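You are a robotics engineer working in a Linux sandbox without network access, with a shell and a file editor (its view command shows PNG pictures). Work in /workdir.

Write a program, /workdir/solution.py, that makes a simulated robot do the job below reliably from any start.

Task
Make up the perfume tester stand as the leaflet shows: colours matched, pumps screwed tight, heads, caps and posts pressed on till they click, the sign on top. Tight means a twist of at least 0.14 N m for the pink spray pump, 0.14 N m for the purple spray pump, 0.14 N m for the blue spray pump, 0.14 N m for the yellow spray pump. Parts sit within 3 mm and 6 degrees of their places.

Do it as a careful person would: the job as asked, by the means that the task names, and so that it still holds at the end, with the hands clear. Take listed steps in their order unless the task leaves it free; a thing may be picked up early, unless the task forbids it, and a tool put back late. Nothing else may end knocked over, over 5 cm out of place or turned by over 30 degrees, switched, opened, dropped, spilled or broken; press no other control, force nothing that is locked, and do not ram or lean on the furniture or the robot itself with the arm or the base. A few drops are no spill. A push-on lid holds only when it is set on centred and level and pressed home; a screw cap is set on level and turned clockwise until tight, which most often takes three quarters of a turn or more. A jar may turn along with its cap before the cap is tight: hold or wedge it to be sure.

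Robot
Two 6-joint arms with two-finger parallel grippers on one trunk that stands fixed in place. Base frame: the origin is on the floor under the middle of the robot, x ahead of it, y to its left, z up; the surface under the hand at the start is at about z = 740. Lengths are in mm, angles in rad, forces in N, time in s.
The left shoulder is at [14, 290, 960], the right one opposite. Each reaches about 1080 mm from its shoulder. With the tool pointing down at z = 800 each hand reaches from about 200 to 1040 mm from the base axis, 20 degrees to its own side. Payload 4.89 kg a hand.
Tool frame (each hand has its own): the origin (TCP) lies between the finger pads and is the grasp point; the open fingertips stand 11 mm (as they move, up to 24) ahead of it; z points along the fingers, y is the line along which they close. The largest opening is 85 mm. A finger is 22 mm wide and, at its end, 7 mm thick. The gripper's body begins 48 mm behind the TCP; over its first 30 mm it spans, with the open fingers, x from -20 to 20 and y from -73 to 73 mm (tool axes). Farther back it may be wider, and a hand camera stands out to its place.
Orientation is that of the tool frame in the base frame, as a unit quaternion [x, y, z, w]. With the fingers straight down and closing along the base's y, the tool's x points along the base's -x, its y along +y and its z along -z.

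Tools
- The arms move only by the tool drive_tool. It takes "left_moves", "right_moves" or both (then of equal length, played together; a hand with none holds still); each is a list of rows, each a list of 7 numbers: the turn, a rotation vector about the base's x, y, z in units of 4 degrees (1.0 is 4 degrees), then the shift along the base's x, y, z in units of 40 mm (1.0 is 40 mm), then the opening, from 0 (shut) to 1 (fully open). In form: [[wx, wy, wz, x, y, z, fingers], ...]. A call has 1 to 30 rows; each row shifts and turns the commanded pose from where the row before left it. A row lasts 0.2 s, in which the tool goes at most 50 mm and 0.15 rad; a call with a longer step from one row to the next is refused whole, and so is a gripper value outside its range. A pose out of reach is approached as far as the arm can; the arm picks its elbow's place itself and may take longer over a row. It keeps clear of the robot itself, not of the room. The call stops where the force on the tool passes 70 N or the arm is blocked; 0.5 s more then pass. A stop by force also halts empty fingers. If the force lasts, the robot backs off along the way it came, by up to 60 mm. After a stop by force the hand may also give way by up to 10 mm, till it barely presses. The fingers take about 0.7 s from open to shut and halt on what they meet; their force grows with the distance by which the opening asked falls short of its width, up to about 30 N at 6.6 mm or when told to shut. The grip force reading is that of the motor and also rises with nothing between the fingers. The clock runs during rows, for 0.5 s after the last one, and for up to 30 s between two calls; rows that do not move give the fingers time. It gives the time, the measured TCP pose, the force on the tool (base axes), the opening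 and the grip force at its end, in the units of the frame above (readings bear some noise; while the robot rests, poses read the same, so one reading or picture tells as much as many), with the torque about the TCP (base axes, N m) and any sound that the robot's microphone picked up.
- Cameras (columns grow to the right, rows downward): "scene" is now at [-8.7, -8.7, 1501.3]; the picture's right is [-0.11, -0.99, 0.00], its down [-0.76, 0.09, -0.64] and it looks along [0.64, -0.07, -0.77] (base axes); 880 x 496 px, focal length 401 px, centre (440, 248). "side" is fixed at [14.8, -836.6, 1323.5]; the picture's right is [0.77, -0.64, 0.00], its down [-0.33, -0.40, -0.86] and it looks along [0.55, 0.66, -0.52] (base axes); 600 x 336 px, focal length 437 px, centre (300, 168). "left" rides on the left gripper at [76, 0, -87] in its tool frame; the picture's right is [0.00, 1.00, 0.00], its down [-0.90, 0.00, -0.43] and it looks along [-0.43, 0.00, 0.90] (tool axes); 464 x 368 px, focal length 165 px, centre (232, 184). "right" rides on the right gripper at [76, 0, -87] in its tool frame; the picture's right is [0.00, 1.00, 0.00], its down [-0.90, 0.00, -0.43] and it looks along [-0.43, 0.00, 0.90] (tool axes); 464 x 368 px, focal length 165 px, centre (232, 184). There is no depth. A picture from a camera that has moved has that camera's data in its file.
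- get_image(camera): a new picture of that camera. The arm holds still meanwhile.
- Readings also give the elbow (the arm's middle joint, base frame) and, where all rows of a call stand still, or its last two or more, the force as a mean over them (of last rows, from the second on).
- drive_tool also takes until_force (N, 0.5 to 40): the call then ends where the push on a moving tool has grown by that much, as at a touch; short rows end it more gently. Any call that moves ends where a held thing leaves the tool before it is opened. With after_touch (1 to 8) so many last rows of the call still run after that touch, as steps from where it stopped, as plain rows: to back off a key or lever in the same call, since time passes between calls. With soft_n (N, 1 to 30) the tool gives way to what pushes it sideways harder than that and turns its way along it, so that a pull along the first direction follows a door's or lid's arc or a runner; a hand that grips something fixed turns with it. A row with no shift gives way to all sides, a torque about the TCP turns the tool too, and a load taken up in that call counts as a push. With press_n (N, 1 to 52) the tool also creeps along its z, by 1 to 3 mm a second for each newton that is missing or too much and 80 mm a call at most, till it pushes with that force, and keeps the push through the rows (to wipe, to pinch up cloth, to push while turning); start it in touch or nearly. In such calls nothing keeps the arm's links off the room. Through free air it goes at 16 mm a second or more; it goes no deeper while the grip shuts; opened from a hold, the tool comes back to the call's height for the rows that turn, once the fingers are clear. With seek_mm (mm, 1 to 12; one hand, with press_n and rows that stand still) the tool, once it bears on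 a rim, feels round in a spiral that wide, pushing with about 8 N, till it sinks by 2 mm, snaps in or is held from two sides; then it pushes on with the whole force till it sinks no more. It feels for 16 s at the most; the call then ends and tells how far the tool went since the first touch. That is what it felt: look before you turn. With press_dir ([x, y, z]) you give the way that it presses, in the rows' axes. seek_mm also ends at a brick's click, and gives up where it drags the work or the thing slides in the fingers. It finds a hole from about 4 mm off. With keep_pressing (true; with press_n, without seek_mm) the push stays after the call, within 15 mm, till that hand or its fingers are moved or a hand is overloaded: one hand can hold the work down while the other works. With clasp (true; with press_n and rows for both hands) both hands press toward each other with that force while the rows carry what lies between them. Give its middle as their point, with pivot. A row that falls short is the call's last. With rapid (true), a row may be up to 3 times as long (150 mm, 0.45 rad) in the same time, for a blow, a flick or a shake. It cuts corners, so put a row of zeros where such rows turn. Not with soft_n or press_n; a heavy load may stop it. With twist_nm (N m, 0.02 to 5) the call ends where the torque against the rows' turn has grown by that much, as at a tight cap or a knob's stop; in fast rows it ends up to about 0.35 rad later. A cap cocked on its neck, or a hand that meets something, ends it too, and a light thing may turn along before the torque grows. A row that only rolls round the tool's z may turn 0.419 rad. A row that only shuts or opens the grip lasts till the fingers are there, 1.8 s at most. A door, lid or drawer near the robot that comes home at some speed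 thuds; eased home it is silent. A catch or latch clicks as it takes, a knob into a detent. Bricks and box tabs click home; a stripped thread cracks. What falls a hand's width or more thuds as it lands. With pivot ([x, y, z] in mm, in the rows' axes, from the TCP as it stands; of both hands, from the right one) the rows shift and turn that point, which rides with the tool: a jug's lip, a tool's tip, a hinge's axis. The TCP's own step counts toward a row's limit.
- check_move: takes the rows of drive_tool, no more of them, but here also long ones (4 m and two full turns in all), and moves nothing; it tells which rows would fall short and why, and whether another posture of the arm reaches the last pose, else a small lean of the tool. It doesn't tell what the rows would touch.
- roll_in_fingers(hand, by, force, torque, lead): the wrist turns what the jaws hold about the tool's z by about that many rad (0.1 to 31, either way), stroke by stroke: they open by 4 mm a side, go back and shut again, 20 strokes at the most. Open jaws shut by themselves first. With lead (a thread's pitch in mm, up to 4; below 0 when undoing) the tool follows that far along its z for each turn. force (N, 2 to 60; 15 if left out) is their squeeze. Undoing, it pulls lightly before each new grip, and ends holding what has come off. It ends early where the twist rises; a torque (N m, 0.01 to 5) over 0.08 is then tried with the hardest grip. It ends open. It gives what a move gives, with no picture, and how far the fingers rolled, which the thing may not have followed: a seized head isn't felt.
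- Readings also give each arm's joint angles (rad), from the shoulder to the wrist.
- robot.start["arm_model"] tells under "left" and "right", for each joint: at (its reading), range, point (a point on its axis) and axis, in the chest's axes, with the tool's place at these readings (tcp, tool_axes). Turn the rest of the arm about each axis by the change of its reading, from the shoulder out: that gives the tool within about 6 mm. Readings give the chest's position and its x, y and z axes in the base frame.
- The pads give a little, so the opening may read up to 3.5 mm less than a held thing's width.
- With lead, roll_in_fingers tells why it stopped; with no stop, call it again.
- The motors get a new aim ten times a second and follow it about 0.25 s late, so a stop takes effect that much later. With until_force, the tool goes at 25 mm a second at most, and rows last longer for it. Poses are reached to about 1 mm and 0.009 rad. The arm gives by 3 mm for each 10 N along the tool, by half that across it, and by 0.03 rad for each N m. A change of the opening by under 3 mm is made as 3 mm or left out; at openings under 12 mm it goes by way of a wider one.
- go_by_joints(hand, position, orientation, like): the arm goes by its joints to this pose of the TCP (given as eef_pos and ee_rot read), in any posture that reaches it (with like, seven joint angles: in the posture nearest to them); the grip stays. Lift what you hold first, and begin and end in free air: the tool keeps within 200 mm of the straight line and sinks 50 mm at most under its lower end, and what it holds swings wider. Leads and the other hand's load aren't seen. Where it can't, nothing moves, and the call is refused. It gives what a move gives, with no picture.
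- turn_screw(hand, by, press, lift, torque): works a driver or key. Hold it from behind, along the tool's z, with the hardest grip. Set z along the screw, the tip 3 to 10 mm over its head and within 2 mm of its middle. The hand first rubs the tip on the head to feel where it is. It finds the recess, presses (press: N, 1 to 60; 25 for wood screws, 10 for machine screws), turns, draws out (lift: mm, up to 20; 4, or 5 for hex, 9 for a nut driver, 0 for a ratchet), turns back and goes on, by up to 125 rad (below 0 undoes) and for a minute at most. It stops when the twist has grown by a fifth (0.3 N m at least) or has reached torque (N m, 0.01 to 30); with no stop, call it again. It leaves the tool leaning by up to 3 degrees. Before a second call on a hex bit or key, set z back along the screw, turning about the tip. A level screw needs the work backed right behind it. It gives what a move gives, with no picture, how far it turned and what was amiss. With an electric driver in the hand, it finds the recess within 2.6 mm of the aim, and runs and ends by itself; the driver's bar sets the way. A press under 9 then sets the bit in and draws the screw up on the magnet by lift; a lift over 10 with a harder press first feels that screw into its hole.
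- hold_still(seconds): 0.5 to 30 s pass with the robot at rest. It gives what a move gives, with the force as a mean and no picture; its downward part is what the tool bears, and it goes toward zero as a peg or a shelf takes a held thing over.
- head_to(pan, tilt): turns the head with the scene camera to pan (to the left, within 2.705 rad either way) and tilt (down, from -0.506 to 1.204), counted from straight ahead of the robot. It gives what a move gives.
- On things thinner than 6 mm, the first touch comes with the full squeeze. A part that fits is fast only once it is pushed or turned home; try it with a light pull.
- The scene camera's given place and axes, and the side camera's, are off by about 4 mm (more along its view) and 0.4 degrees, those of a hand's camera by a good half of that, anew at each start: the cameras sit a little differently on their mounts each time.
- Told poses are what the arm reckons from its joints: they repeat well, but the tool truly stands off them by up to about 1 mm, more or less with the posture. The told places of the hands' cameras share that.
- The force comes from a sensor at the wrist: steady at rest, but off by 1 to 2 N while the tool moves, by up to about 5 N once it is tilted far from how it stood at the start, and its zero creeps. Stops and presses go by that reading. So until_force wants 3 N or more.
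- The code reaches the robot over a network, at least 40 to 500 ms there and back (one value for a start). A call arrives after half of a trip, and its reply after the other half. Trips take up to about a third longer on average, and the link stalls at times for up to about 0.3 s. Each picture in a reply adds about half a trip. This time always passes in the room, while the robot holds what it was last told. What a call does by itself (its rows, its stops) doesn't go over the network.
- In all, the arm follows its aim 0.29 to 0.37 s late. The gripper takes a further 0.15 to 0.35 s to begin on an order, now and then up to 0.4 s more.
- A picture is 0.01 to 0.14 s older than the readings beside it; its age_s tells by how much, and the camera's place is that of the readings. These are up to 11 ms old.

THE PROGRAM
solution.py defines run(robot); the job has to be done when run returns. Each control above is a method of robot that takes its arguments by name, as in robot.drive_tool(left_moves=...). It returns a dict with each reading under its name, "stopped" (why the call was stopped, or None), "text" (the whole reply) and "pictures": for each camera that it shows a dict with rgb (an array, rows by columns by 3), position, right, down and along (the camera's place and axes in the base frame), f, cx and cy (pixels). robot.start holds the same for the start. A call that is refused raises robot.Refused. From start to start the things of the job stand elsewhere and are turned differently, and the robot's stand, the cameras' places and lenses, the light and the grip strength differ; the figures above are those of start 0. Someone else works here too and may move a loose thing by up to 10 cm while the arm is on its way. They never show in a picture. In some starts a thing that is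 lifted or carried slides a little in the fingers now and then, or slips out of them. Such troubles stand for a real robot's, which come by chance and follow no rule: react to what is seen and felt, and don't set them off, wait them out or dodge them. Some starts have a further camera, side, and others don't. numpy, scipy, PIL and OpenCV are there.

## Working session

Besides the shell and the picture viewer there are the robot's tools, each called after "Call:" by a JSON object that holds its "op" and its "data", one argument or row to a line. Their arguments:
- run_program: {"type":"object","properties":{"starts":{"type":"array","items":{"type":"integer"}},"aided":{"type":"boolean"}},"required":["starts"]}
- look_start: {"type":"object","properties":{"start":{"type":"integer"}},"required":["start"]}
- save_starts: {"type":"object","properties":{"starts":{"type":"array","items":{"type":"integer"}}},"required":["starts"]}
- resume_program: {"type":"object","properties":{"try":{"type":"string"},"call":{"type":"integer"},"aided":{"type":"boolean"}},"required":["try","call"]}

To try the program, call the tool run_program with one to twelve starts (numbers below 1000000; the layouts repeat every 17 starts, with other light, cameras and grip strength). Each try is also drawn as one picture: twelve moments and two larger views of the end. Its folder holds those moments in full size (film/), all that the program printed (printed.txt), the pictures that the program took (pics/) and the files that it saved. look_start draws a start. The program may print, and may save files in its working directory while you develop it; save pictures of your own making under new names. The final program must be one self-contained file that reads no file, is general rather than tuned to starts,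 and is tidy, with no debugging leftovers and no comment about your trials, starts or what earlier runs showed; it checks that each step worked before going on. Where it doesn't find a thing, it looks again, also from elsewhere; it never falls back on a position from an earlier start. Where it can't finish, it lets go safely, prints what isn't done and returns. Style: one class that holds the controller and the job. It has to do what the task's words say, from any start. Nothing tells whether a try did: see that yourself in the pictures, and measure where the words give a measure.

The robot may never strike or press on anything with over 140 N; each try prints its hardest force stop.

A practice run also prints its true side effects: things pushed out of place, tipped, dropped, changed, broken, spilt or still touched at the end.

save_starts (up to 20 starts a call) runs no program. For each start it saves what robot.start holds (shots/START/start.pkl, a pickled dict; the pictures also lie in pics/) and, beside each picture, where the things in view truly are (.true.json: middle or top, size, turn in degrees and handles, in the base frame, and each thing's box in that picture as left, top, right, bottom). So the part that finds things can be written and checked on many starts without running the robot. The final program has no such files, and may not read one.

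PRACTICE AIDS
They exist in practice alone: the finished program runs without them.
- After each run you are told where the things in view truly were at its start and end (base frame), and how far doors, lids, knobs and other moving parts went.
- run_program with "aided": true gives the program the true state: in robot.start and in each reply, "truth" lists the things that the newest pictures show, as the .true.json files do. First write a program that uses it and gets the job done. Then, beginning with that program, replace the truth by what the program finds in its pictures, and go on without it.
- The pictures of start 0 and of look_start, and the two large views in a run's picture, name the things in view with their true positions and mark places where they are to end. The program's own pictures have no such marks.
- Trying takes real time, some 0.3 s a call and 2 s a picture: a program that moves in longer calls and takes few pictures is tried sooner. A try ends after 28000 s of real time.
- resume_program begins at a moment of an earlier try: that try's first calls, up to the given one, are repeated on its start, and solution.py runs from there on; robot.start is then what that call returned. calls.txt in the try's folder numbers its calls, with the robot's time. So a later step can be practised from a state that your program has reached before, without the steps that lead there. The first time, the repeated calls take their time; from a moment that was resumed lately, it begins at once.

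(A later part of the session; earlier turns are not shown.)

```bash
cd /workdir; cat src/d_dev.py; cat lg.py; ls runs/028_start228 runs/028_start228/v | head -120; grep -n -i "slip\|left the\|in the way\|isn't found\|###" runs/028_start228/log.txt | head -60
```

```text
import time as _time, traceback as _tb, pickle as _pk, os as _os, re as _re
np.set_printoptions(precision=2, suppress=True, linewidth=250)
def _s(a):
    if isinstance(a, Record):
        if hasattr(a, 'hold'): return f"plan({a.part.name} {a.hand.name} {'' if a.direct else 'RELAY '}cost={a.cost:.1f} w={a.hold.width} lean={np.degrees(np.arctan2(-a.hold.tool[0,2],-a.hold.tool[2,2])):.0f} at={_s(a.grasp)})"
        if hasattr(a, 'rgb'): return f"v{getattr(a,'n','')}"
        return getattr(a, 'name', 'rec')
    if isinstance(a, np.ndarray) and a.shape == (4, 4): return f"{a[:3,3]}z{a[:3,2]}y{np.degrees(np.arctan2(-a[0,1],a[1,1])):.1f}"
    if isinstance(a, np.ndarray): return str(a) if a.size < 12 else f"arr{a.shape}"
    if isinstance(a, (list, tuple)): return '[' + ','.join(_s(b) for b in a[:6]) + (f'..{len(a)}' if len(a) > 6 else '') + ']'
    if isinstance(a, float): return f"{a:.2f}"
    return str(a)
_L = Record(depth=0, n=0, calls=0, f=None, job=None, views=[])
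def _log(*a):
    print(f"{_L.job.reading['time_s']:6.1f} #{_L.calls}", ' ' * _L.depth + ' '.join(str(b) for b in a), file=_L.f, flush=True)
class _Robot:
    def __init__(s, r): s.r = r; s.start = r.start; s.Refused = r.Refused
    def __getattr__(s, name):
        def call(**k):
            r = getattr(s.r, name)(**k); _L.calls += 1
            if name not in ('get_image', 'check_move'):
                h = k.get('hand') or ('left' if 'left_moves' in k else 'right'); rows = k.get(h + '_moves', [])
                known = ('time_s', 'left_', 'right_', 'chest', 'head pan')
                t = [l for l in r['text'].split('\n') if l and not l.startswith(known)]
                _log('>', name[:5], h[0], len(rows), {a: b for a, b in k.items() if 'moves' not in a and a != 'hand'} or '', r[h + '_eef_pos'], 'F', r[h + '_ft_force'], 'Tz', r[h + '_wrist_torque'][2], 'w', r[h + '_gripper_width'], r[h + '_finger_force'], t or '')
            elif r.get('truth'): _L.truth = r['truth']
            return r
        return call
def _overlay(v, items, name):
    a = cv2.resize(v.rgb[..., ::-1].copy(), None, fx=2, fy=2, interpolation=cv2.INTER_CUBIC)
    for sh, T in items:
        C = inv(v.frame) @ T; e = edges_in(v, sh, C)
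        for q in (pixel_of(v, placed(C, e[:, 0])) + .5) * 2 - .5: cv2.circle(a, tuple(int(u) for u in np.round(q)), 0, (0, 255, 0), -1)
    cv2.imwrite(name, a, [cv2.IMWRITE_JPEG_QUALITY, 88])
def _flush(job):
    for v, held in _L.views[-1:]:
        if v.hand:
            w = copy.copy(v); wipe(w); items = [(t.shape, t.frame) for t in job.around()]
            if held and v.hand.held is held: items.append((held.shape, v.tool @ v.hand.load))
            for it in items: draw(w, *it)
            _overlay(w, items, f'v/{v.n:03d}.jpg')
    _L.views = []
def _trace(name, after=None, quiet=False):
    f = getattr(Job, name)
    def g(self, *a, **k):
        t = _time.process_time(); pre = after(self, a, None, None) if after else None
        if not quiet: _log(name, ' '.join(_s(b) for b in a))
        _L.depth += 1
        try: r = f(self, *a, **k)
        except Exception as e:
            _L.depth -= 1; _log('!!', name, repr(e)); raise
        _L.depth -= 1
        if quiet: _log(name, ' '.join(_s(b) for b in a), '->', _s(r), after(self, a, r, pre) if after else '', f'{_time.process_time()-t:.1f}s')
        return r
    setattr(Job, name, g)
def _d(A, B): s, w = step_between(A, B); return f"d{s} r{np.degrees(w)}"
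for _n in ('get_bearings', 'locate', 'fetch', 'insert', 'release', 'press', 'screw', 'advance', 'recover', 'park', 'from_above', 'set_down', 'lose', 'shove', 'spot_fallen'):
    if hasattr(Job, _n): _trace(_n)
for _n in ('search', 'push', 'lower', 'sight', 'plan_shove', 'check_ends'):
    if hasattr(Job, _n): _trace(_n, quiet=True)
def _fr(s, a, r, pre): return a[0].frame if pre is None else _d(pre, a[0].frame) + ' ' + _s(a[0].frame)
_trace('measure', _fr, True); _trace('examine', _fr, True)
def _wrap(name, text):
    f = getattr(Job, name)
    def g(self, *a, **k):
        r = f(self, *a, **k); _log(name, text(self, a, r)); return r
    setattr(Job, name, g)
_wrap('best_fit', lambda s, a, r: f"{a[0].name} {_s(a[1])} sup {r.support:.2f} col {r.colour:.2f} {_d(a[2][0][0], r.frame)}")
_fit_body = fit_body
def fit_body(views, things, spread, pivot):
    r = _fit_body(views, things, spread, pivot)
    if things and spread[0] == 0.6: _log('below', things[0].name, f'sup {r[1]:.2f}')
    return r
_wrap('sight_seat', lambda s, a, r: f"{a[1].name} {(r - s.seat_of(a[1]))[:3, 3]}")
_wrap('inspect', lambda s, a, r: f"{a[0].name} {r[1]} h {s.proud(a[0]):.2f}")
_trace('calibrate', lambda s, a, r, pre: 0 if pre is None else f"{_d(np.eye(4), a[0].twist)} sag {a[0].sag:.2f} {_s(s.stand.frame)}", True)
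_look, _drive = Job.look, Job.drive
def _look2(self, hand=None):
    v = _look(self, hand); v.n = _L.n; _L.n += 1; _log('look', v.n)
    _L.views.append((v, hand and hand.held))
    _pk.dump(dict(png=cv2.imencode('.png', v.rgb)[1], told=v.told, frame=v.frame, focal=v.focal, centre=v.centre, hand=hand and hand.name, tool=hand and v.tool, width=hand and self.width(hand), held=hand and hand.held and [t is hand.held for t in self.things].index(True), load=hand and hand.load, grey=np.median(self.greys[hand.name if hand else 'scene'] or [np.full(3, 90.0)], 0), things=[(t.kind, t.colour, t.frame, t.known, t.mounted) for t in self.things], truth=getattr(_L, 'truth', None)), open(f'v/{v.n:03d}.pkl', 'wb'))
    return v
def _drive2(self, *a, **k):
    _flush(self); return _drive(self, *a, **k)
Job.look, Job.drive = _look2, _drive2
def run(robot):
    _os.makedirs('v', exist_ok=True); _L.f = open('log.txt', 'w'); t0 = _time.time()
    job = _L.job = Job(_Robot(robot))
    try: job.run()
    except Exception: _log(_tb.format_exc()); print(_tb.format_exc()[-600:])
    _log('END real', round(_time.time() - t0), 'cpu', round(_time.process_time()))
import sys,re
# lg.py run from to [drop-regex]
run,a,b=sys.argv[1],int(sys.argv[2]),int(sys.argv[3]); drop=sys.argv[4] if len(sys.argv)>4 else '^$'; keep=sys.argv[5] if len(sys.argv)>5 else '.'
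for l in open(f'/workdir/runs/{run}/log.txt'):
    m=re.match(r'\s*[\d.]+ #(\d+)\s+(.*)',l)
    if not m:
        print(l.rstrip()); continue
    if not a<=int(m[1])<=b: continue
    t=m[2]
    t=re.sub(r'"(left|right) joints allow[^"]*"(, )?','',t).replace(' []','')
    t=re.sub(r'stopped in row (\d+) \(\w+ hand\): the force on the tool changed by as much as was asked[^\'"]*',r'TOUCH\1',t)
    t=re.sub(r'z\[ ?-?0\. +-?0\. +-?1\. *\]','',t); t=re.sub(r' +',' ',t).replace('[ ','[').replace(' ]',']'); t=re.sub(r' \d+\.\ds$','',t)
    t=re.sub(r"'stops so far[^']*'(, )?",'',t).replace(' []','').replace("'s line, as far along as the tool got",'')
    t=t.replace("'until_force': ",'uf').replace('> drive','>'); t=re.sub(r' Tz -?0\.0\d?','',t); t=re.sub(r'(\d)\.(?=[ \]])',r'\1',t); t=re.sub(r'\[v\d+,v\d+,[^\]]*\]','[vs]',t)
    if re.search(drop,t) or not re.search(keep,t): continue
    print(m[1],t[:230])
runs/028_start228:
calls.txt
film
film.png
log.txt
pics
printed.txt
solution.py
v

runs/028_start228/v:
000.pkl
001.jpg
001.pkl
002.jpg
002.pkl
003.jpg
003.pkl
004.jpg
004.pkl
005.jpg
005.pkl
006.jpg
006.pkl
007.jpg
007.pkl
008.jpg
008.pkl
009.jpg
009.pkl
010.jpg
010.pkl
011.jpg
011.pkl
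012.jpg
012.pkl
013.jpg
013.pkl
014.jpg
014.pkl
015.jpg
015.pkl
016.jpg
016.pkl
017.jpg
017.pkl
018.jpg
018.pkl
019.jpg
019.pkl
020.jpg
020.pkl
021.jpg
021.pkl
022.jpg
022.pkl
023.jpg
023.pkl
024.jpg
024.pkl
025.jpg
025.pkl
026.jpg
026.pkl
027.jpg
027.pkl
028.jpg
028.pkl
029.jpg
029.pkl
030.jpg
030.pkl
031.jpg
031.pkl
032.jpg
032.pkl
033.jpg
033.pkl
034.jpg
034.pkl
035.jpg
035.pkl
036.jpg
036.pkl
037.jpg
037.pkl
038.jpg
038.pkl
039.jpg
039.pkl
040.jpg
040.pkl
041.jpg
041.pkl
042.jpg
042.pkl
043.jpg
043.pkl
044.jpg
044.pkl
045.jpg
045.pkl
046.jpg
046.pkl
047.jpg
047.pkl
048.jpg
048.pkl
049.jpg
049.pkl
050.jpg
050.pkl
051.jpg
051.pkl
052.jpg
052.pkl
053.jpg
053.pkl
054.jpg
054.pkl
552:1021.4 #302   > drive r 30  [781.2, -129.5, 827.0] F [-1.6, 0.2, -0.7] Tz -0.02 w 0.0 29.0 ["right joints allow a turn about the tool's z of: [4.014, -1.92]", 'stopped in row 21 (right hand): the held thing left the tool; the commanded pose is now the measured one']
553:1032.0 #302  !! set_down RuntimeError('stopped in row 21 (right hand): the held thing left the tool; the commanded pose is now the measured one')
554:1032.0 #302 !! advance RuntimeError('stopped in row 21 (right hand): the held thing left the tool; the commanded pose is now the measured one')
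588:1096.8 #320  !! fetch RuntimeError('something is in the way')
589:1096.8 #320 !! advance RuntimeError('something is in the way')
674:1240.9 #374  !! locate RuntimeError("it isn't found")
675:1240.9 #374 !! advance RuntimeError("it isn't found")
751:1338.5 #423  !! locate RuntimeError("it isn't found")
752:1338.5 #423 !! advance RuntimeError("it isn't found")
828:1436.3 #472  !! locate RuntimeError("it isn't found")
829:1436.3 #472 !! advance RuntimeError("it isn't found")
905:1534.4 #521  !! locate RuntimeError("it isn't found")
906:1534.4 #521 !! advance RuntimeError("it isn't found")
982:1632.4 #570  !! locate RuntimeError("it isn't found")
983:1632.4 #570 !! advance RuntimeError("it isn't found")
1059:1729.5 #619  !! locate RuntimeError("it isn't found")
1060:1729.5 #619 !! advance RuntimeError("it isn't found")
1136:1826.9 #668  !! locate RuntimeError("it isn't found")
1137:1826.9 #668 !! advance RuntimeError("it isn't found")
1213:1924.8 #717  !! locate RuntimeError("it isn't found")
1214:1924.8 #717 !! advance RuntimeError("it isn't found")
1290:2023.3 #766  !! locate RuntimeError("it isn't found")
1291:2023.3 #766 !! advance RuntimeError("it isn't found")
1367:2121.8 #815  !! locate RuntimeError("it isn't found")
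1368:2121.8 #815 !! advance RuntimeError("it isn't found")
1444:2219.4 #864  !! locate RuntimeError("it isn't found")
1445:2219.4 #864 !! advance RuntimeError("it isn't found")
1521:2316.9 #913  !! locate RuntimeError("it isn't found")
1522:2316.9 #913 !! advance RuntimeError("it isn't found")
```

```bash
cd /workdir; python lg.py 028_start228 285 374 '^> r? ?[lr] \d+ ' | cut -c1-220
```

```text
285 > roll_ l 0 {'by': 8, 'force': 30, 'torque': 0.2, 'lead': 3} [514.9, -74.1, 850.8] F [0.4, 0.3, -0.6] w 42.5 0.1 ['fingers rolled: 2.793', 'strokes: 3', 'stopped: the twist at the wrist rose to the torque asked for']
286 release left
288 look 76
288 best_fit the stand [v76] sup 0.94 col 0.72 d[0.27 0.23 0] r[0 0 0.01]
288 below blue bottle sup 0.83
288 sight_seat blue pump [0.11 -0.57 0]
288 best_fit blue pump [v76] sup 0.70 col 0.11 d[0.01 0.11 -0.49] r[-0 -0 0]
288 inspect blue pump True h -0.49
288 advance pink pump plan(pink pump right RELAY cost=6.7 w=29.4 lean=-75 at=[763.22 -368.31 769.08]z[0.18 -0.18 -0.97]y135.5)
288 fetch plan(pink pump right RELAY cost=6.7 w=29.4 lean=-75 at=[763.22 -368.31 769.08]z[0.18 -0.18 -0.97]y135.5)
288 park left
292 look 77
292 best_fit pink pump [v77] sup 0.95 col 0.81 d[-0.95 1.22 0] r[0 0 -1.29]
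292 sight pink pump right -> True
295 look 78
295 best_fit pink pump [v78] sup 0.88 col 0.84 d[-0.19 -0.23 0] r[0 0 -0.12]
295 sight pink pump right -> True
300 look 79
300 best_fit pink pump [v79] sup 0.83 col 0.85 d[-0.89 0.96 0.07] r[-0 -0.01 0.03]
301 set_down right
302 !! set_down RuntimeError('stopped in row 21 (right hand): the held thing left the tool; the commanded pose is now the measured one')
302 !! advance RuntimeError('stopped in row 21 (right hand): the held thing left the tool; the commanded pose is now the measured one')
302 recover 
303 lose pink pump
303 release right
305 advance pink pump None
305 locate pink pump
307 look 80
309 look 81
311 look 82
313 look 83
313 spot_fallen pink pump [vs]
313 measure the stand [vs] [1.50,1.50,0,0,0,0.01] -> 0.87 d[1.7 0.6 -0] r[0 0 0.06] [538.7 -37.08 740]y-86.5
313 best_fit pink pump [vs] sup 0.35 col -0.32 d[0.22 -0.11 4.18] r[0 0 -0]
313 search pink pump [vs] inf -> [[845.01 -176.35 763]z[-0.69 -0.42 -0.59]y-148.6,0.18]
316 look 84
318 look 85
318 best_fit pink pump [v84,v85] sup 0.44 col 0.00 d[1.23 2.33 -0] r[0 -0 -1.04]
318 examine pink pump -> True d[1.23 2.33 0] r[0 -0 -1.04] [846.25 -174.02 763]z[-0.7 -0.41 -0.59]y-149.6
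318 advance pink pump plan(pink pump right RELAY cost=33.5 w=29.4 lean=-105 at=[823.82 -180.2 774.35]z[0.42 -0.04 -0.91]y-158.6)
318 fetch plan(pink pump right RELAY cost=33.5 w=29.4 lean=-105 at=[823.82 -180.2 774.35]z[0.42 -0.04 -0.91]y-158.6)
320 look 86
320 best_fit pink pump [v86] sup 0.47 col 0.02 d[2.52 1.1 -0] r[0 -0 -0.52]
320 sight pink pump right -> True
320 !! fetch RuntimeError('something is in the way')
320 !! advance RuntimeError('something is in the way')
320 recover 
320 release right
321 advance pink pump None
321 shove pink pump
321 plan_shove pink pump -> [right,[794.61 -171.42 768.13]z[0.26 -0.59 -0.77]y-65.9,[30.28 13.55 0]]
322 lose pink pump
326 advance pink pump None
326 locate pink pump
328 look 87
330 look 88
330 spot_fallen pink pump [v87,v88]
330 measure the stand [v87,v88] [1.50,1.50,0,0,0,0.01] -> 0.75 d[0.03 -0.4 -0] r[0 0 0.03] [538.73 -37.48 740]y-86.5
330 best_fit pink pump [v87,v88] sup 0.00 col 0.00 d[0 0 0] r[0 0 0]
330 search pink pump [v87,v88] inf -> [[660.32 -458.8 804]y90.5,-0.32]
330 search pink pump [v87,v88] inf -> [[661.17 -456.38 804]y91.9,-0.32]
330 search pink pump [v87,v88] inf -> [[657.87 -456.36 804]y80.9,-0.32]
330 park right
333 look 89
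335 look 90
337 look 91
339 look 92
341 look 93
341 park left
344 look 94
346 look 95
348 look 96
350 look 97
352 look 98
354 look 99
354 spot_fallen pink pump [vs]
354 measure the stand [vs] [1.50,1.50,0,0,0,0.01] -> 0.64 d[-0.35 -0.36 0] r[0 0 0.08] [538.38 -37.84 740]y-86.4
354 best_fit pink pump [vs] sup 0.34 col -0.36 d[-0.67 0.05 2.45] r[-0 -0 -0.01]
354 search pink pump [vs] inf -> [[740.86 115.26 763]z[0.57 -0.58 -0.59]y-45.6,-0.07]
354 search pink pump [vs] inf -> [[740.43 116.73 763]z[0.55 -0.6 -0.59]y-47.4,-0.07]
354 search pink pump [vs] inf -> [[739.29 114.25 763]z[0.53 -0.61 -0.59]y-49.2,-0.09]
354 park right
357 look 100
359 look 101
361 look 102
363 look 103
363 park left
366 look 104
368 look 105
370 look 106
372 look 107
374 look 108
374 spot_fallen pink pump [vs]
374 measure the stand [vs] [1.50,1.50,0,0,0,0.01] -> 0.64 d[0.42 0.25 0] r[-0 -0 -0.12] [538.8 -37.59 740]y-86.5
374 best_fit pink pump [vs] sup 0.34 col -0.15 d[-0.18 0.19 1.76] r[-0 -0 0.01]
374 search pink pump [vs] inf -> [[663.74 -452.52 804]y75.7,-0.63]
374 search pink pump [vs] inf -> [[670.36 -452.71 804]y83.3,-0.63]
374 search pink pump [vs] inf -> [[667.3 -453.42 804]y76.3,-0.63]
374 !! locate RuntimeError("it isn't found")
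374 !! advance RuntimeError("it isn't found")
374 recover 
374 release right
```

```bash
cd /workdir; cat mont.py; python - <<'E'
import cv2,numpy as np
ims=[cv2.imread(f'runs/028_start228/v/{n:03d}.jpg') for n in (82,84,86,87)]
ims=[cv2.resize(i,(696,552)) for i in ims]
cv2.imwrite('view/a228.png',np.vstack([np.hstack(ims[:2]),np.hstack(ims[2:])]))
E
ls runs/028_start228/film
```

```text
import cv2, numpy as np, sys, os
def mont(files,out,cols=3,scale=1.0,crop=None,rot=False):
    ims=[]
    for f in files:
        a=cv2.imread(f) if isinstance(f,str) else f
        if crop: a=a[crop[1]:crop[3],crop[0]:crop[2]]
        if rot: a=a[::-1,::-1]
        a=cv2.resize(a,None,fx=scale,fy=scale,interpolation=cv2.INTER_CUBIC)
        if isinstance(f,str): cv2.putText(a,os.path.basename(f)[:-4],(4,14),0,.5,(0,255,0),1)
        ims.append(a)
    H=max(a.shape[0] for a in ims); W=max(a.shape[1] for a in ims)
    ims=[np.pad(a,((0,H-a.shape[0]),(0,W-a.shape[1]),(0,0))) for a in ims]
    while len(ims)%cols: ims.append(np.zeros_like(ims[0]))
    cv2.imwrite(out,np.vstack([np.hstack(ims[i:i+cols]) for i in range(0,len(ims),cols)]))
00_0s.png
01_48s.png
02_98s.png
03_192s.png
04_278s.png
05_521s.png
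06_750s.png
07_1135s.png
08_1328s.png
09_1644s.png
10_1925s.png
11_2327s.png
```

View /workdir/view/a228.png

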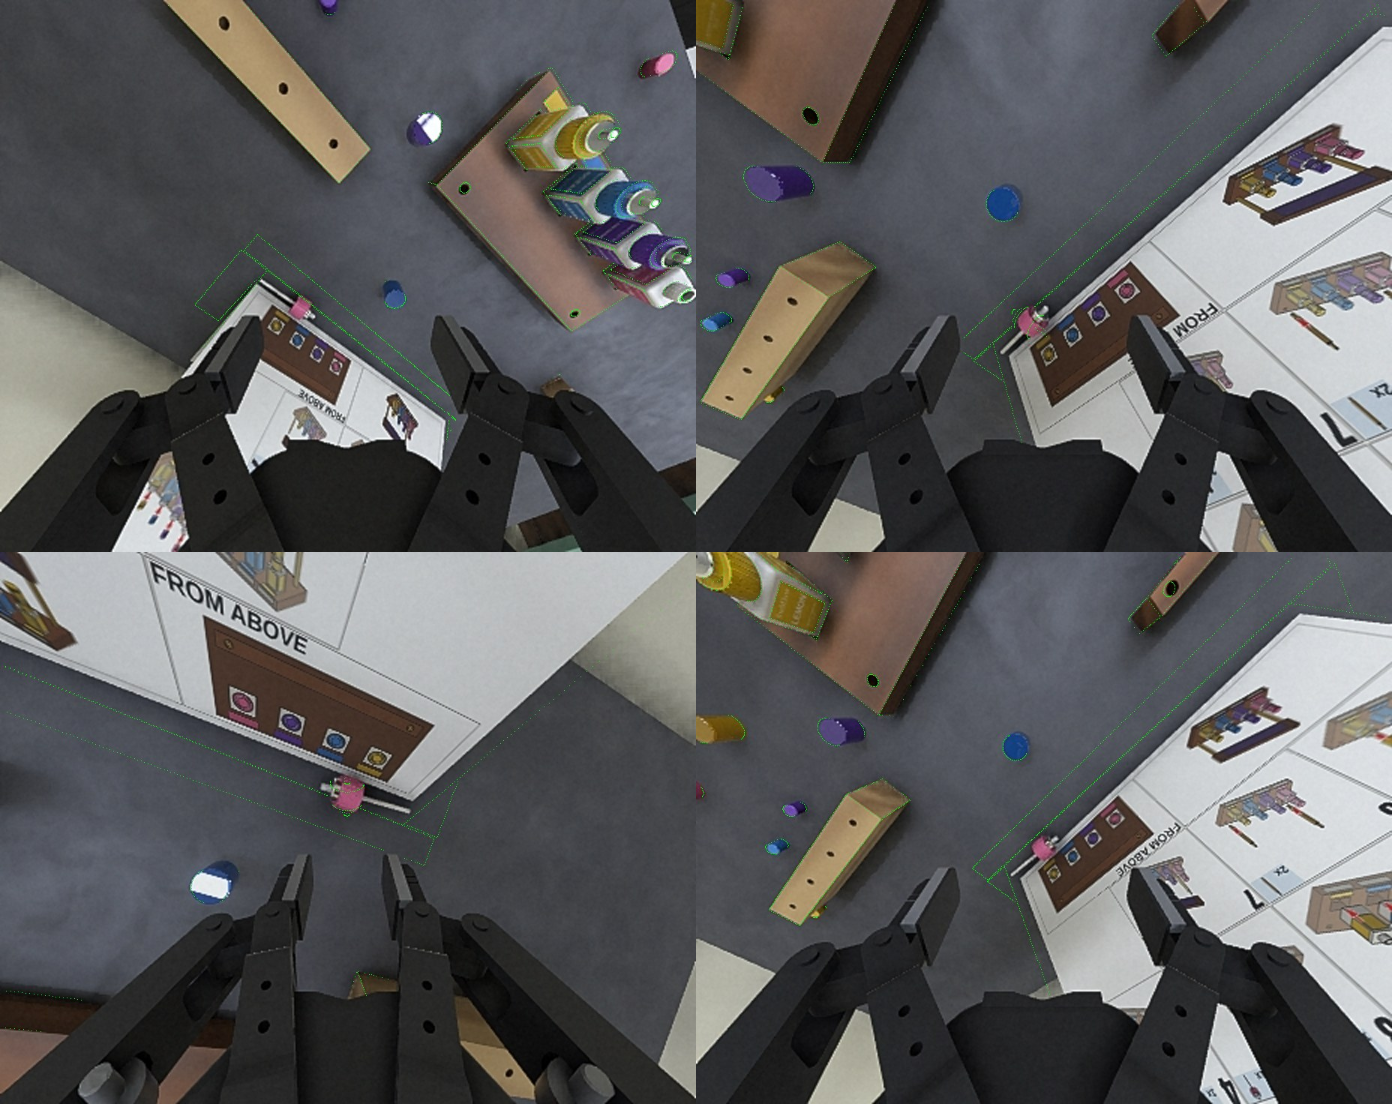

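```bash
cd /workdir; cat src/a_geometry.py
```

```text
"""Makes up the perfume tester stand: bottles, pumps, heads, caps, posts and sign.

Things are found by matching solid models against the colours in several pictures and are then
measured by their edges from close by. Every grasp is chosen for reach and room, and every step is
checked by touch, sound and sight. Lengths are in mm; poses are 4x4 matrices in the base frame.
"""
import contextlib
import copy
import functools
import itertools
from types import SimpleNamespace as Record

import cv2
import numpy as np
from numpy.linalg import inv, norm
from scipy.spatial import ConvexHull, cKDTree
from scipy.spatial.transform import Rotation

TABLE = 740.0
UP = np.array([0.0, 0.0, 1.0])
HANDS = {"left": 1, "right": -1}
COLOURS = ("pink", "purple", "blue", "yellow")


# ---------------------------------------------------------------- poses

def pose(place=(0, 0, 0), turn=(0, 0, 0)):
    """The pose, or stack of poses, with this place and rotation vector."""
    place, turn = np.broadcast_arrays(np.asarray(place, float), np.asarray(turn, float))
    out = np.zeros(place.shape[:-1] + (4, 4))
    out[..., :3, :3] = Rotation.from_rotvec(np.array(turn).reshape(-1, 3)).as_matrix().reshape(*place.shape, 3)
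    out[..., :3, 3], out[..., 3, 3] = place, 1
    return out


def spun(angle):
    return pose(turn=np.multiply.outer(angle, UP))


def spins(count):
    return spun(np.arange(count) * 2 * np.pi / count)


def pitched(degrees):
    return pose(turn=(0, np.radians(degrees), 0))


def nudged(frame, shift=(0, 0, 0), turn=(0, 0, 0)):
    """The pose shifted, and turned about its own origin, both in base axes."""
    out = pose(turn=turn) @ frame
    out[..., :3, 3] = frame[..., :3, 3] + shift
    return out


def at_height(frame, z):
    return nudged(frame, UP * (z - frame[2, 3]))


def drawn_back(tool, distance):
    return tool @ pose(np.multiply.outer(distance, -UP))


def lying(frame):
    return abs(frame[2, 2]) < 0.7


def step_between(start, end):
    return end[:3, 3] - start[:3, 3], Rotation.from_matrix(end[:3, :3] @ start[:3, :3].T).as_rotvec()


def placed(frame, points):
    return points @ np.swapaxes(frame[..., :3, :3], -1, -2) + frame[..., None, :3, 3]


def unit(vectors):
    return vectors / np.maximum(norm(vectors, axis=-1, keepdims=True), 1e-9)


def ramp(value, low, high):
    return np.clip((value - low) / (high - low), 0, 1)


DOWN = pitched(180)


# ---------------------------------------------------------------- solid models

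def circle(count=32):
    angle = np.arange(count) * 2 * np.pi / count
    return np.c_[np.cos(angle), np.sin(angle)] * 1.003


def rectangle(half_x, half_y, corner=0):
    signs = np.array([[1, 1], [-1, 1], [-1, -1], [1, -1]], float)
    if not corner:
        return signs * (half_x, half_y)
    angle = (np.linspace(0, np.pi / 2, 5) + np.arange(4)[:, None] * np.pi / 2).ravel()
    return np.repeat(signs * (half_x - corner, half_y - corner), 5, 0) + corner * np.c_[np.cos(angle), np.sin(angle)]


def solid(outline, levels, stuff=None, frame=np.eye(4)):
    """A convex body: the outline, scaled at each (height, scale). Its edges come in short bits."""
    rings = placed(frame, np.array([np.c_[outline * scale, np.full(len(outline), z)] for z, scale in levels]))
    after = np.roll(rings, -1, 1)
    sides = unit(np.cross(after[:-1] - rings[:-1], rings[1:] - rings[:-1]))
    lid = np.broadcast_to(frame[:3, 2], (1, len(outline), 3))
    faces = np.vstack([-lid, sides, lid])

    def rows(*parts):
        return np.vstack([part.reshape(-1, 3) for part in parts])

    start, run = rows(rings, rings[:-1]), rows(after - rings, rings[1:] - rings[:-1])
    count = np.ceil(norm(run, axis=1) / 2.5 + 0.1).astype(int)
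    edge = np.repeat(np.arange(len(start)), count)
    along = (np.arange(len(edge)) - (np.cumsum(count) - count)[edge] + 0.5) / count[edge]
    bits = np.stack([start[edge] + along[:, None] * run[edge], (run / count[:, None])[edge],
                     rows(faces[:-1], np.roll(sides, 1, 1))[edge], rows(faces[1:], sides)[edge]], 1)
    normals = rows(sides, lid[:, 0], -lid[:, 0])
    offsets = (normals * rows(rings[:-1], rings[-1, 0], rings[0, 0])).sum(1)
    return Record(corners=rows(rings), edges=bits, normals=normals, offsets=offsets, stuff=stuff)


def rod(radius, bottom, top, stuff=None, at=(0, 0)):
    return solid(circle() * radius, [(bottom, 1), (top, 1)], stuff, pose((*at, 0)))


def box(half_x, half_y, bottom, top, stuff=None, at=(0, 0)):
    return solid(rectangle(half_x, half_y), [(bottom, 1), (top, 1)], stuff, pose((*at, 0)))


def label(half_height, half_width, centre, stuff, angle):
    """A thin upright sheet that faces along x, spun about z by the angle."""
    frame = spun(angle) @ pose(centre) @ pitched(90)
    return solid(rectangle(half_height, half_width), [(0, 1), (0.2, 1)], stuff, frame)


def scatter(body, count):
    """Evenly spread points on a body, their normals and the body's area; count is a function of the area."""
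    hull = ConvexHull(body.corners)
    a, b, c = body.corners[hull.simplices.T]
    areas = np.cumsum(norm(np.cross(b - a, c - a), axis=1)) / 2
    index = np.arange(int(count(areas[-1]))) + 0.5
    face = np.searchsorted(areas, index / len(index) * areas[-1])
    u, v = np.sqrt(index * 0.7548777 % 1)[:, None], (index * 0.5698403 % 1)[:, None]
    return (1 - u) * a[face] + u * ((1 - v) * b[face] + v * c[face]), hull.equations[face, :3], areas[-1]


def within(points, bodies, grow=0.0):
    return np.any([(points @ body.normals.T < body.offsets + grow).all(1) for body in bodies], 0)


def bottom_of(shape, frames):
    return placed(frames, shape.corners)[..., 2].min(-1)


def core_of(shape, frames):
    """The middle of what is coloured in a shape."""
    corners = np.vstack([body.corners for body in shape.bodies if body.stuff in COLOURS])
    return placed(frames, (corners.min(0) + corners.max(0))[None] / 2)[..., 0, :]


def end_for_end(shape, frame):
    """The pose in which a part's two ends have changed places about its core."""
    centre = core_of(shape, frame)
    return pose(centre, np.pi * (UP if lying(frame) else frame[:3, 0])) @ pose(-centre) @ frame


def model(*bodies):
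    """A thing's shape: its bodies and edges, a skin of points, and fewer points that carry its colours."""
    skin = [scatter(body, lambda area: min(area / 10, 25 * area ** 0.45))[0] for body in bodies]
    samples = []
    for body in bodies:
        points, normals, area = scatter(body, lambda area: 10 + 0.8 * area ** 0.5)
        shown = ~within(points + 0.1 * normals, bodies) & bool(body.stuff)
        samples += [(point, normal * 8 * area ** 0.6 / len(points), body.stuff)
                    for point, normal in zip(points[shown], normals[shown])]
    edges, corners = np.vstack([body.edges for body in bodies]), np.vstack([body.corners for body in bodies])
    return Record(bodies=bodies, edges=edges, skin=np.vstack(skin + [edges[::2, 0]]),
                  corners=corners, middle=(corners.min(0) + corners.max(0))[None] / 2,
                  points=np.array([s[0] for s in samples]), facing=np.array([s[1] for s in samples]),
                  stuffs=np.array([s[2] for s in samples]))


POCKETS = [(x, -24) for x in (-105, -35, 35, 105)]
TAGS = [(x, -55.5) for x, _ in POCKETS]
POST_HOLES = [(-120, 48), (120, 48)]
BLOCK_HOLES = [(-30, 0), (30, 0)]
RACK_HOLES = [(x, 0) for x in (-84, -28, 28, 84)]


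def shape_of(kind, colour):
    if kind == "leaflet":
        return model(solid(rectangle(2, 211), [(0, 1), (315, 1)], "print", pitched(32)),
                     box(15, 250, -1.1, -1, "table", (-17, 0)),
                     *[box(60, 20, -1.1, -1, "table", (60, y)) for y in (-233, 233)])
    if kind == "stand":
        return model(box(145, 66, 0, 30, "wood"), *[box(18.75, 18.75, 29.9, 30.15, None, at) for at in POCKETS],
                     *[box(22.2, 6.7, 30, 30.4, "tag", at) for at in TAGS],
                     *[rod(5.2, 29.9, 30.15, None, at) for at in POST_HOLES])
    if kind == "rack":
        return model(box(110, 20, 0, 64, "pale"))
    if kind == "block":
        return model(box(55, 18, 0, 25, "pale"))
    if kind == "sign":
        return model(box(135, 9, 0, 50, "wood"), *[rod(4.5, 49.9, 50.15, None, (x, 0)) for x, _ in POST_HOLES],
                     *[label(21, 105, (9, 0, 25), "purple", angle) for angle in (np.pi / 2, -np.pi / 2)])
    if kind == "post":
        return model(rod(4.6, -19.5, 0, "yellow"), rod(6.7, 0, 115.2, "yellow"), rod(3.7, 115.2, 138.6, "yellow"))
    if kind == "bottle":
        levels = [(0, 0.83), (0.9, 0.95), (3, 1), (69, 1), (71.1, 0.95), (72, 0.83)]
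        return model(solid(rectangle(18, 18, 4.3), levels, "white"), rod(8.4, 72, 85, "white"), rod(6.1, 84.9, 85.15),
                     *[label(19.7, 13.7, (18, 0, 46), colour, k * np.pi / 2) for k in range(4)])
    if kind == "pump":
        return model(solid(circle(), [(-55.7, 0.7), (-54, 2.15), (0, 2.15)], "white"), rod(14.55, 0, 18.6, colour),
                     rod(10.6, 18.6, 24.5), rod(3, 24.5, 33.6))
    radius, height, bore = {"head": (7.65, 16.1, 3.3), "cap": (13.5, 32, 11.2)}[kind]
    return model(solid(circle(), [(0, radius), (height - 0.7, radius), (height, radius - 0.7)], colour),
                 rod(bore, -0.15, 0.1))


def fingertip(opening):
    """How far the fingertips stand ahead of the TCP."""
    return min(24, np.sqrt(57.15 ** 2 - (opening / 2 - 4.9) ** 2) - 32)


@functools.cache
def gripper(opening):
    """The hand's shape in the tool frame, with a skin that is finest near the fingertips."""
    half, tip = opening / 2, fingertip(opening)
    bodies = [box(31, 40, -100, -62), rod(40, -200, -90), box(14, 22, -124, -82, None, (-42, 0)),
              box(36, 24, -126, -83, None, (66, 0))]
    knee = -60 - half * 0.5
    links = [(11, [(half, tip - 38), (half + 7, tip - 38), (half + 7, tip), (half, tip)]),
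             (8, [(half + 7, tip - 42), (half + 19, tip - 42), (half + 13, tip - 8), (half + 7, tip - 4)]),
             (14, [(half + 7, tip - 40), (half + 32, tip - 43), (half + 34, tip - 52),
                   (70, knee), (70, knee - 12), (30, -92)]),
             (20, [(half + 1, tip - 40), (half + 14, tip - 40), (half + 15, tip - 50), (22, -84), (6, -84), (6, -74)])]
    for side, (width, outline) in itertools.product((0, np.pi), links):
        bodies.append(solid(np.array(outline)[ConvexHull(outline).vertices], [(-width, 1), (width, 1)], None,
                            pose(turn=side * UP) @ pose(turn=np.full(3, 2 * np.pi / 27 ** 0.5))))
    shape = model(*bodies)
    cell = np.where(shape.skin[:, 2:] > -20, 4, 11)
    shape.skin = shape.skin[np.unique(np.c_[shape.skin // cell, cell], axis=0, return_index=True)[1]]
    return shape


GRIPS = {  # the stretch of the axis that the pads may take, the width there, the tool's best lean from it, a cost
    "bottle": [(42, 69, 36, 0, 0)],
    "pump": [(1, 18.6, 29.4, -45, 0), (-39, -14, 4.3, -90, 8), (-55, -40, 4.3, -90, 12)],
    "head": [(0, 16, 15.8, 0, 0)], "cap": [(8, 32, 27.4, 0, 0)],
    "post": [(116, 138, 7.9, 0, 0), (73, 115, 14, 0, 3)], "sign": [(21, 50, 18, 0, 0)]}
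ENDS = {  # the length of what may be held by its two ends, and how far the fingertips then reach past its axis
    "pump": (24.5, -5), "head": (16.1, 4), "cap": (32, 9)}


@functools.cache
def holds_for(kind):
    """Ways to hold a kind of part, the best first. The pads are to take much of it, and well off their edges.

    Some serve only to move it: with them a finger would foul the seat, or the camera wouldn't see it.
    """
    holds, skin, aside = {}, shape_of(kind, None).skin, -28 * (kind == "sign")
    for (low, high, width, best, extra), lean, bite in itertools.product(
            GRIPS[kind], range(-165, 181, 15), range(12, -4, -3)):
        line, tip = np.linspace((aside, 0, low), (aside, 0, high), 61), fingertip(width)
        tools = pose(line) @ pitched(180 + lean) @ pose(UP * (bite - tip))
        x, _, z = placed(inv(tools), line).T
        cover = np.clip(np.minimum(11 - abs(x), tip - z), 0, 8).mean(0) * (high - low) * (bite > 3 or low >= 0)
        lowest, highest = np.sort(placed(tools, np.array([[-11, 0, tip], [11, 0, tip]]))[..., 2]).T
        for penalty, fits in ((0, lowest >= low + 3), (4, lowest >= low - 4), (6, highest <= high - 2)):
            index = (cover * fits).argmax()
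            tool, taken = tools[index], cover[index] * fits[index]
            if taken > 12 and not within(placed(inv(tool), skin), gripper(width + 8).bodies, 2.5).any():
                cost = extra + penalty + abs(lean - best) / 15 + 3 * (15 < lean < 75) + 200 / taken
                hold = Record(tool=tool, width=width, cost=cost, seats=low >= 0 and penalty < 6 and -90 <= lean <= 45)
                holds.setdefault((width, lean, bite * bool(lean % 180), (lowest[index] - low) // 3), hold)
    if kind in ENDS:
        width, bite = ENDS[kind]
        for side, shift in itertools.product((1, -1), (0, 7, -7)):
            tool = pose((fingertip(width) - bite, shift, width / 2)) @ pitched(-90) @ spun(side * np.pi / 2)
            holds[side, shift] = Record(tool=tool, width=width, cost=14 + abs(shift) / 2, seats=False)
    return sorted(holds.values(), key=lambda hold: hold.cost)


# ---------------------------------------------------------------- arm

def arm_chain(arm, angles):
    """Tool poses for rows of joint angles, and a point and the direction of each joint's axis."""
    frame, points, axes = arm.chest, [], []
    for point, axis, angle in zip(arm.points, arm.axes, (angles - arm.zero).T):
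        frame = frame @ pose(point, np.outer(angle, axis))
        points.append(frame[:, :3, 3])
        axes.append(frame[:, :3, :3] @ axis)
        frame = frame @ pose(-point)
    return frame @ arm.tool, np.stack(points, 1), np.stack(axes, 1)


def arm_angles(arm, tools):
    """Joint angles for tool poses, in the posture of the start, and whether they keep off the limits."""
    angles = np.tile(arm.zero, (len(tools), 1))
    for _ in range(40):
        now, points, axes = arm_chain(arm, angles)
        error = np.c_[(tools - now)[:, :3, 3] / 300, (tools - now)[:, :3, 2]]
        slope = np.dstack([np.cross(axes, now[:, None, :3, 3] - points) / 300, np.cross(axes, now[:, None, :3, 2])])
        step = np.linalg.solve(slope @ slope.transpose(0, 2, 1) + 1e-3 * np.eye(6), slope @ error[..., None])[..., 0]
        angles = np.clip(angles + step / np.maximum(abs(step).max(1, keepdims=True) / 0.4, 1), *arm.limits.T)
        if abs(step).max() < 1e-5:
            break
    roll = np.arctan2((np.cross(now[:, :3, 0], tools[:, :3, 0]) * axes[:, 5]).sum(1),
                      (now[:, :3, 0] * tools[:, :3, 0]).sum(1))
    angles[:, 5] = (angles[:, 5] + roll + np.pi) % (2 * np.pi) - np.pi
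    spare = np.minimum(angles - arm.limits[:, 0], arm.limits[:, 1] - angles)
    return angles, (norm(error, axis=1) < 3e-3) & (spare > (0.1, 0.1, 0.3, 0.1, 0.1, 0.1)).all(1)
```

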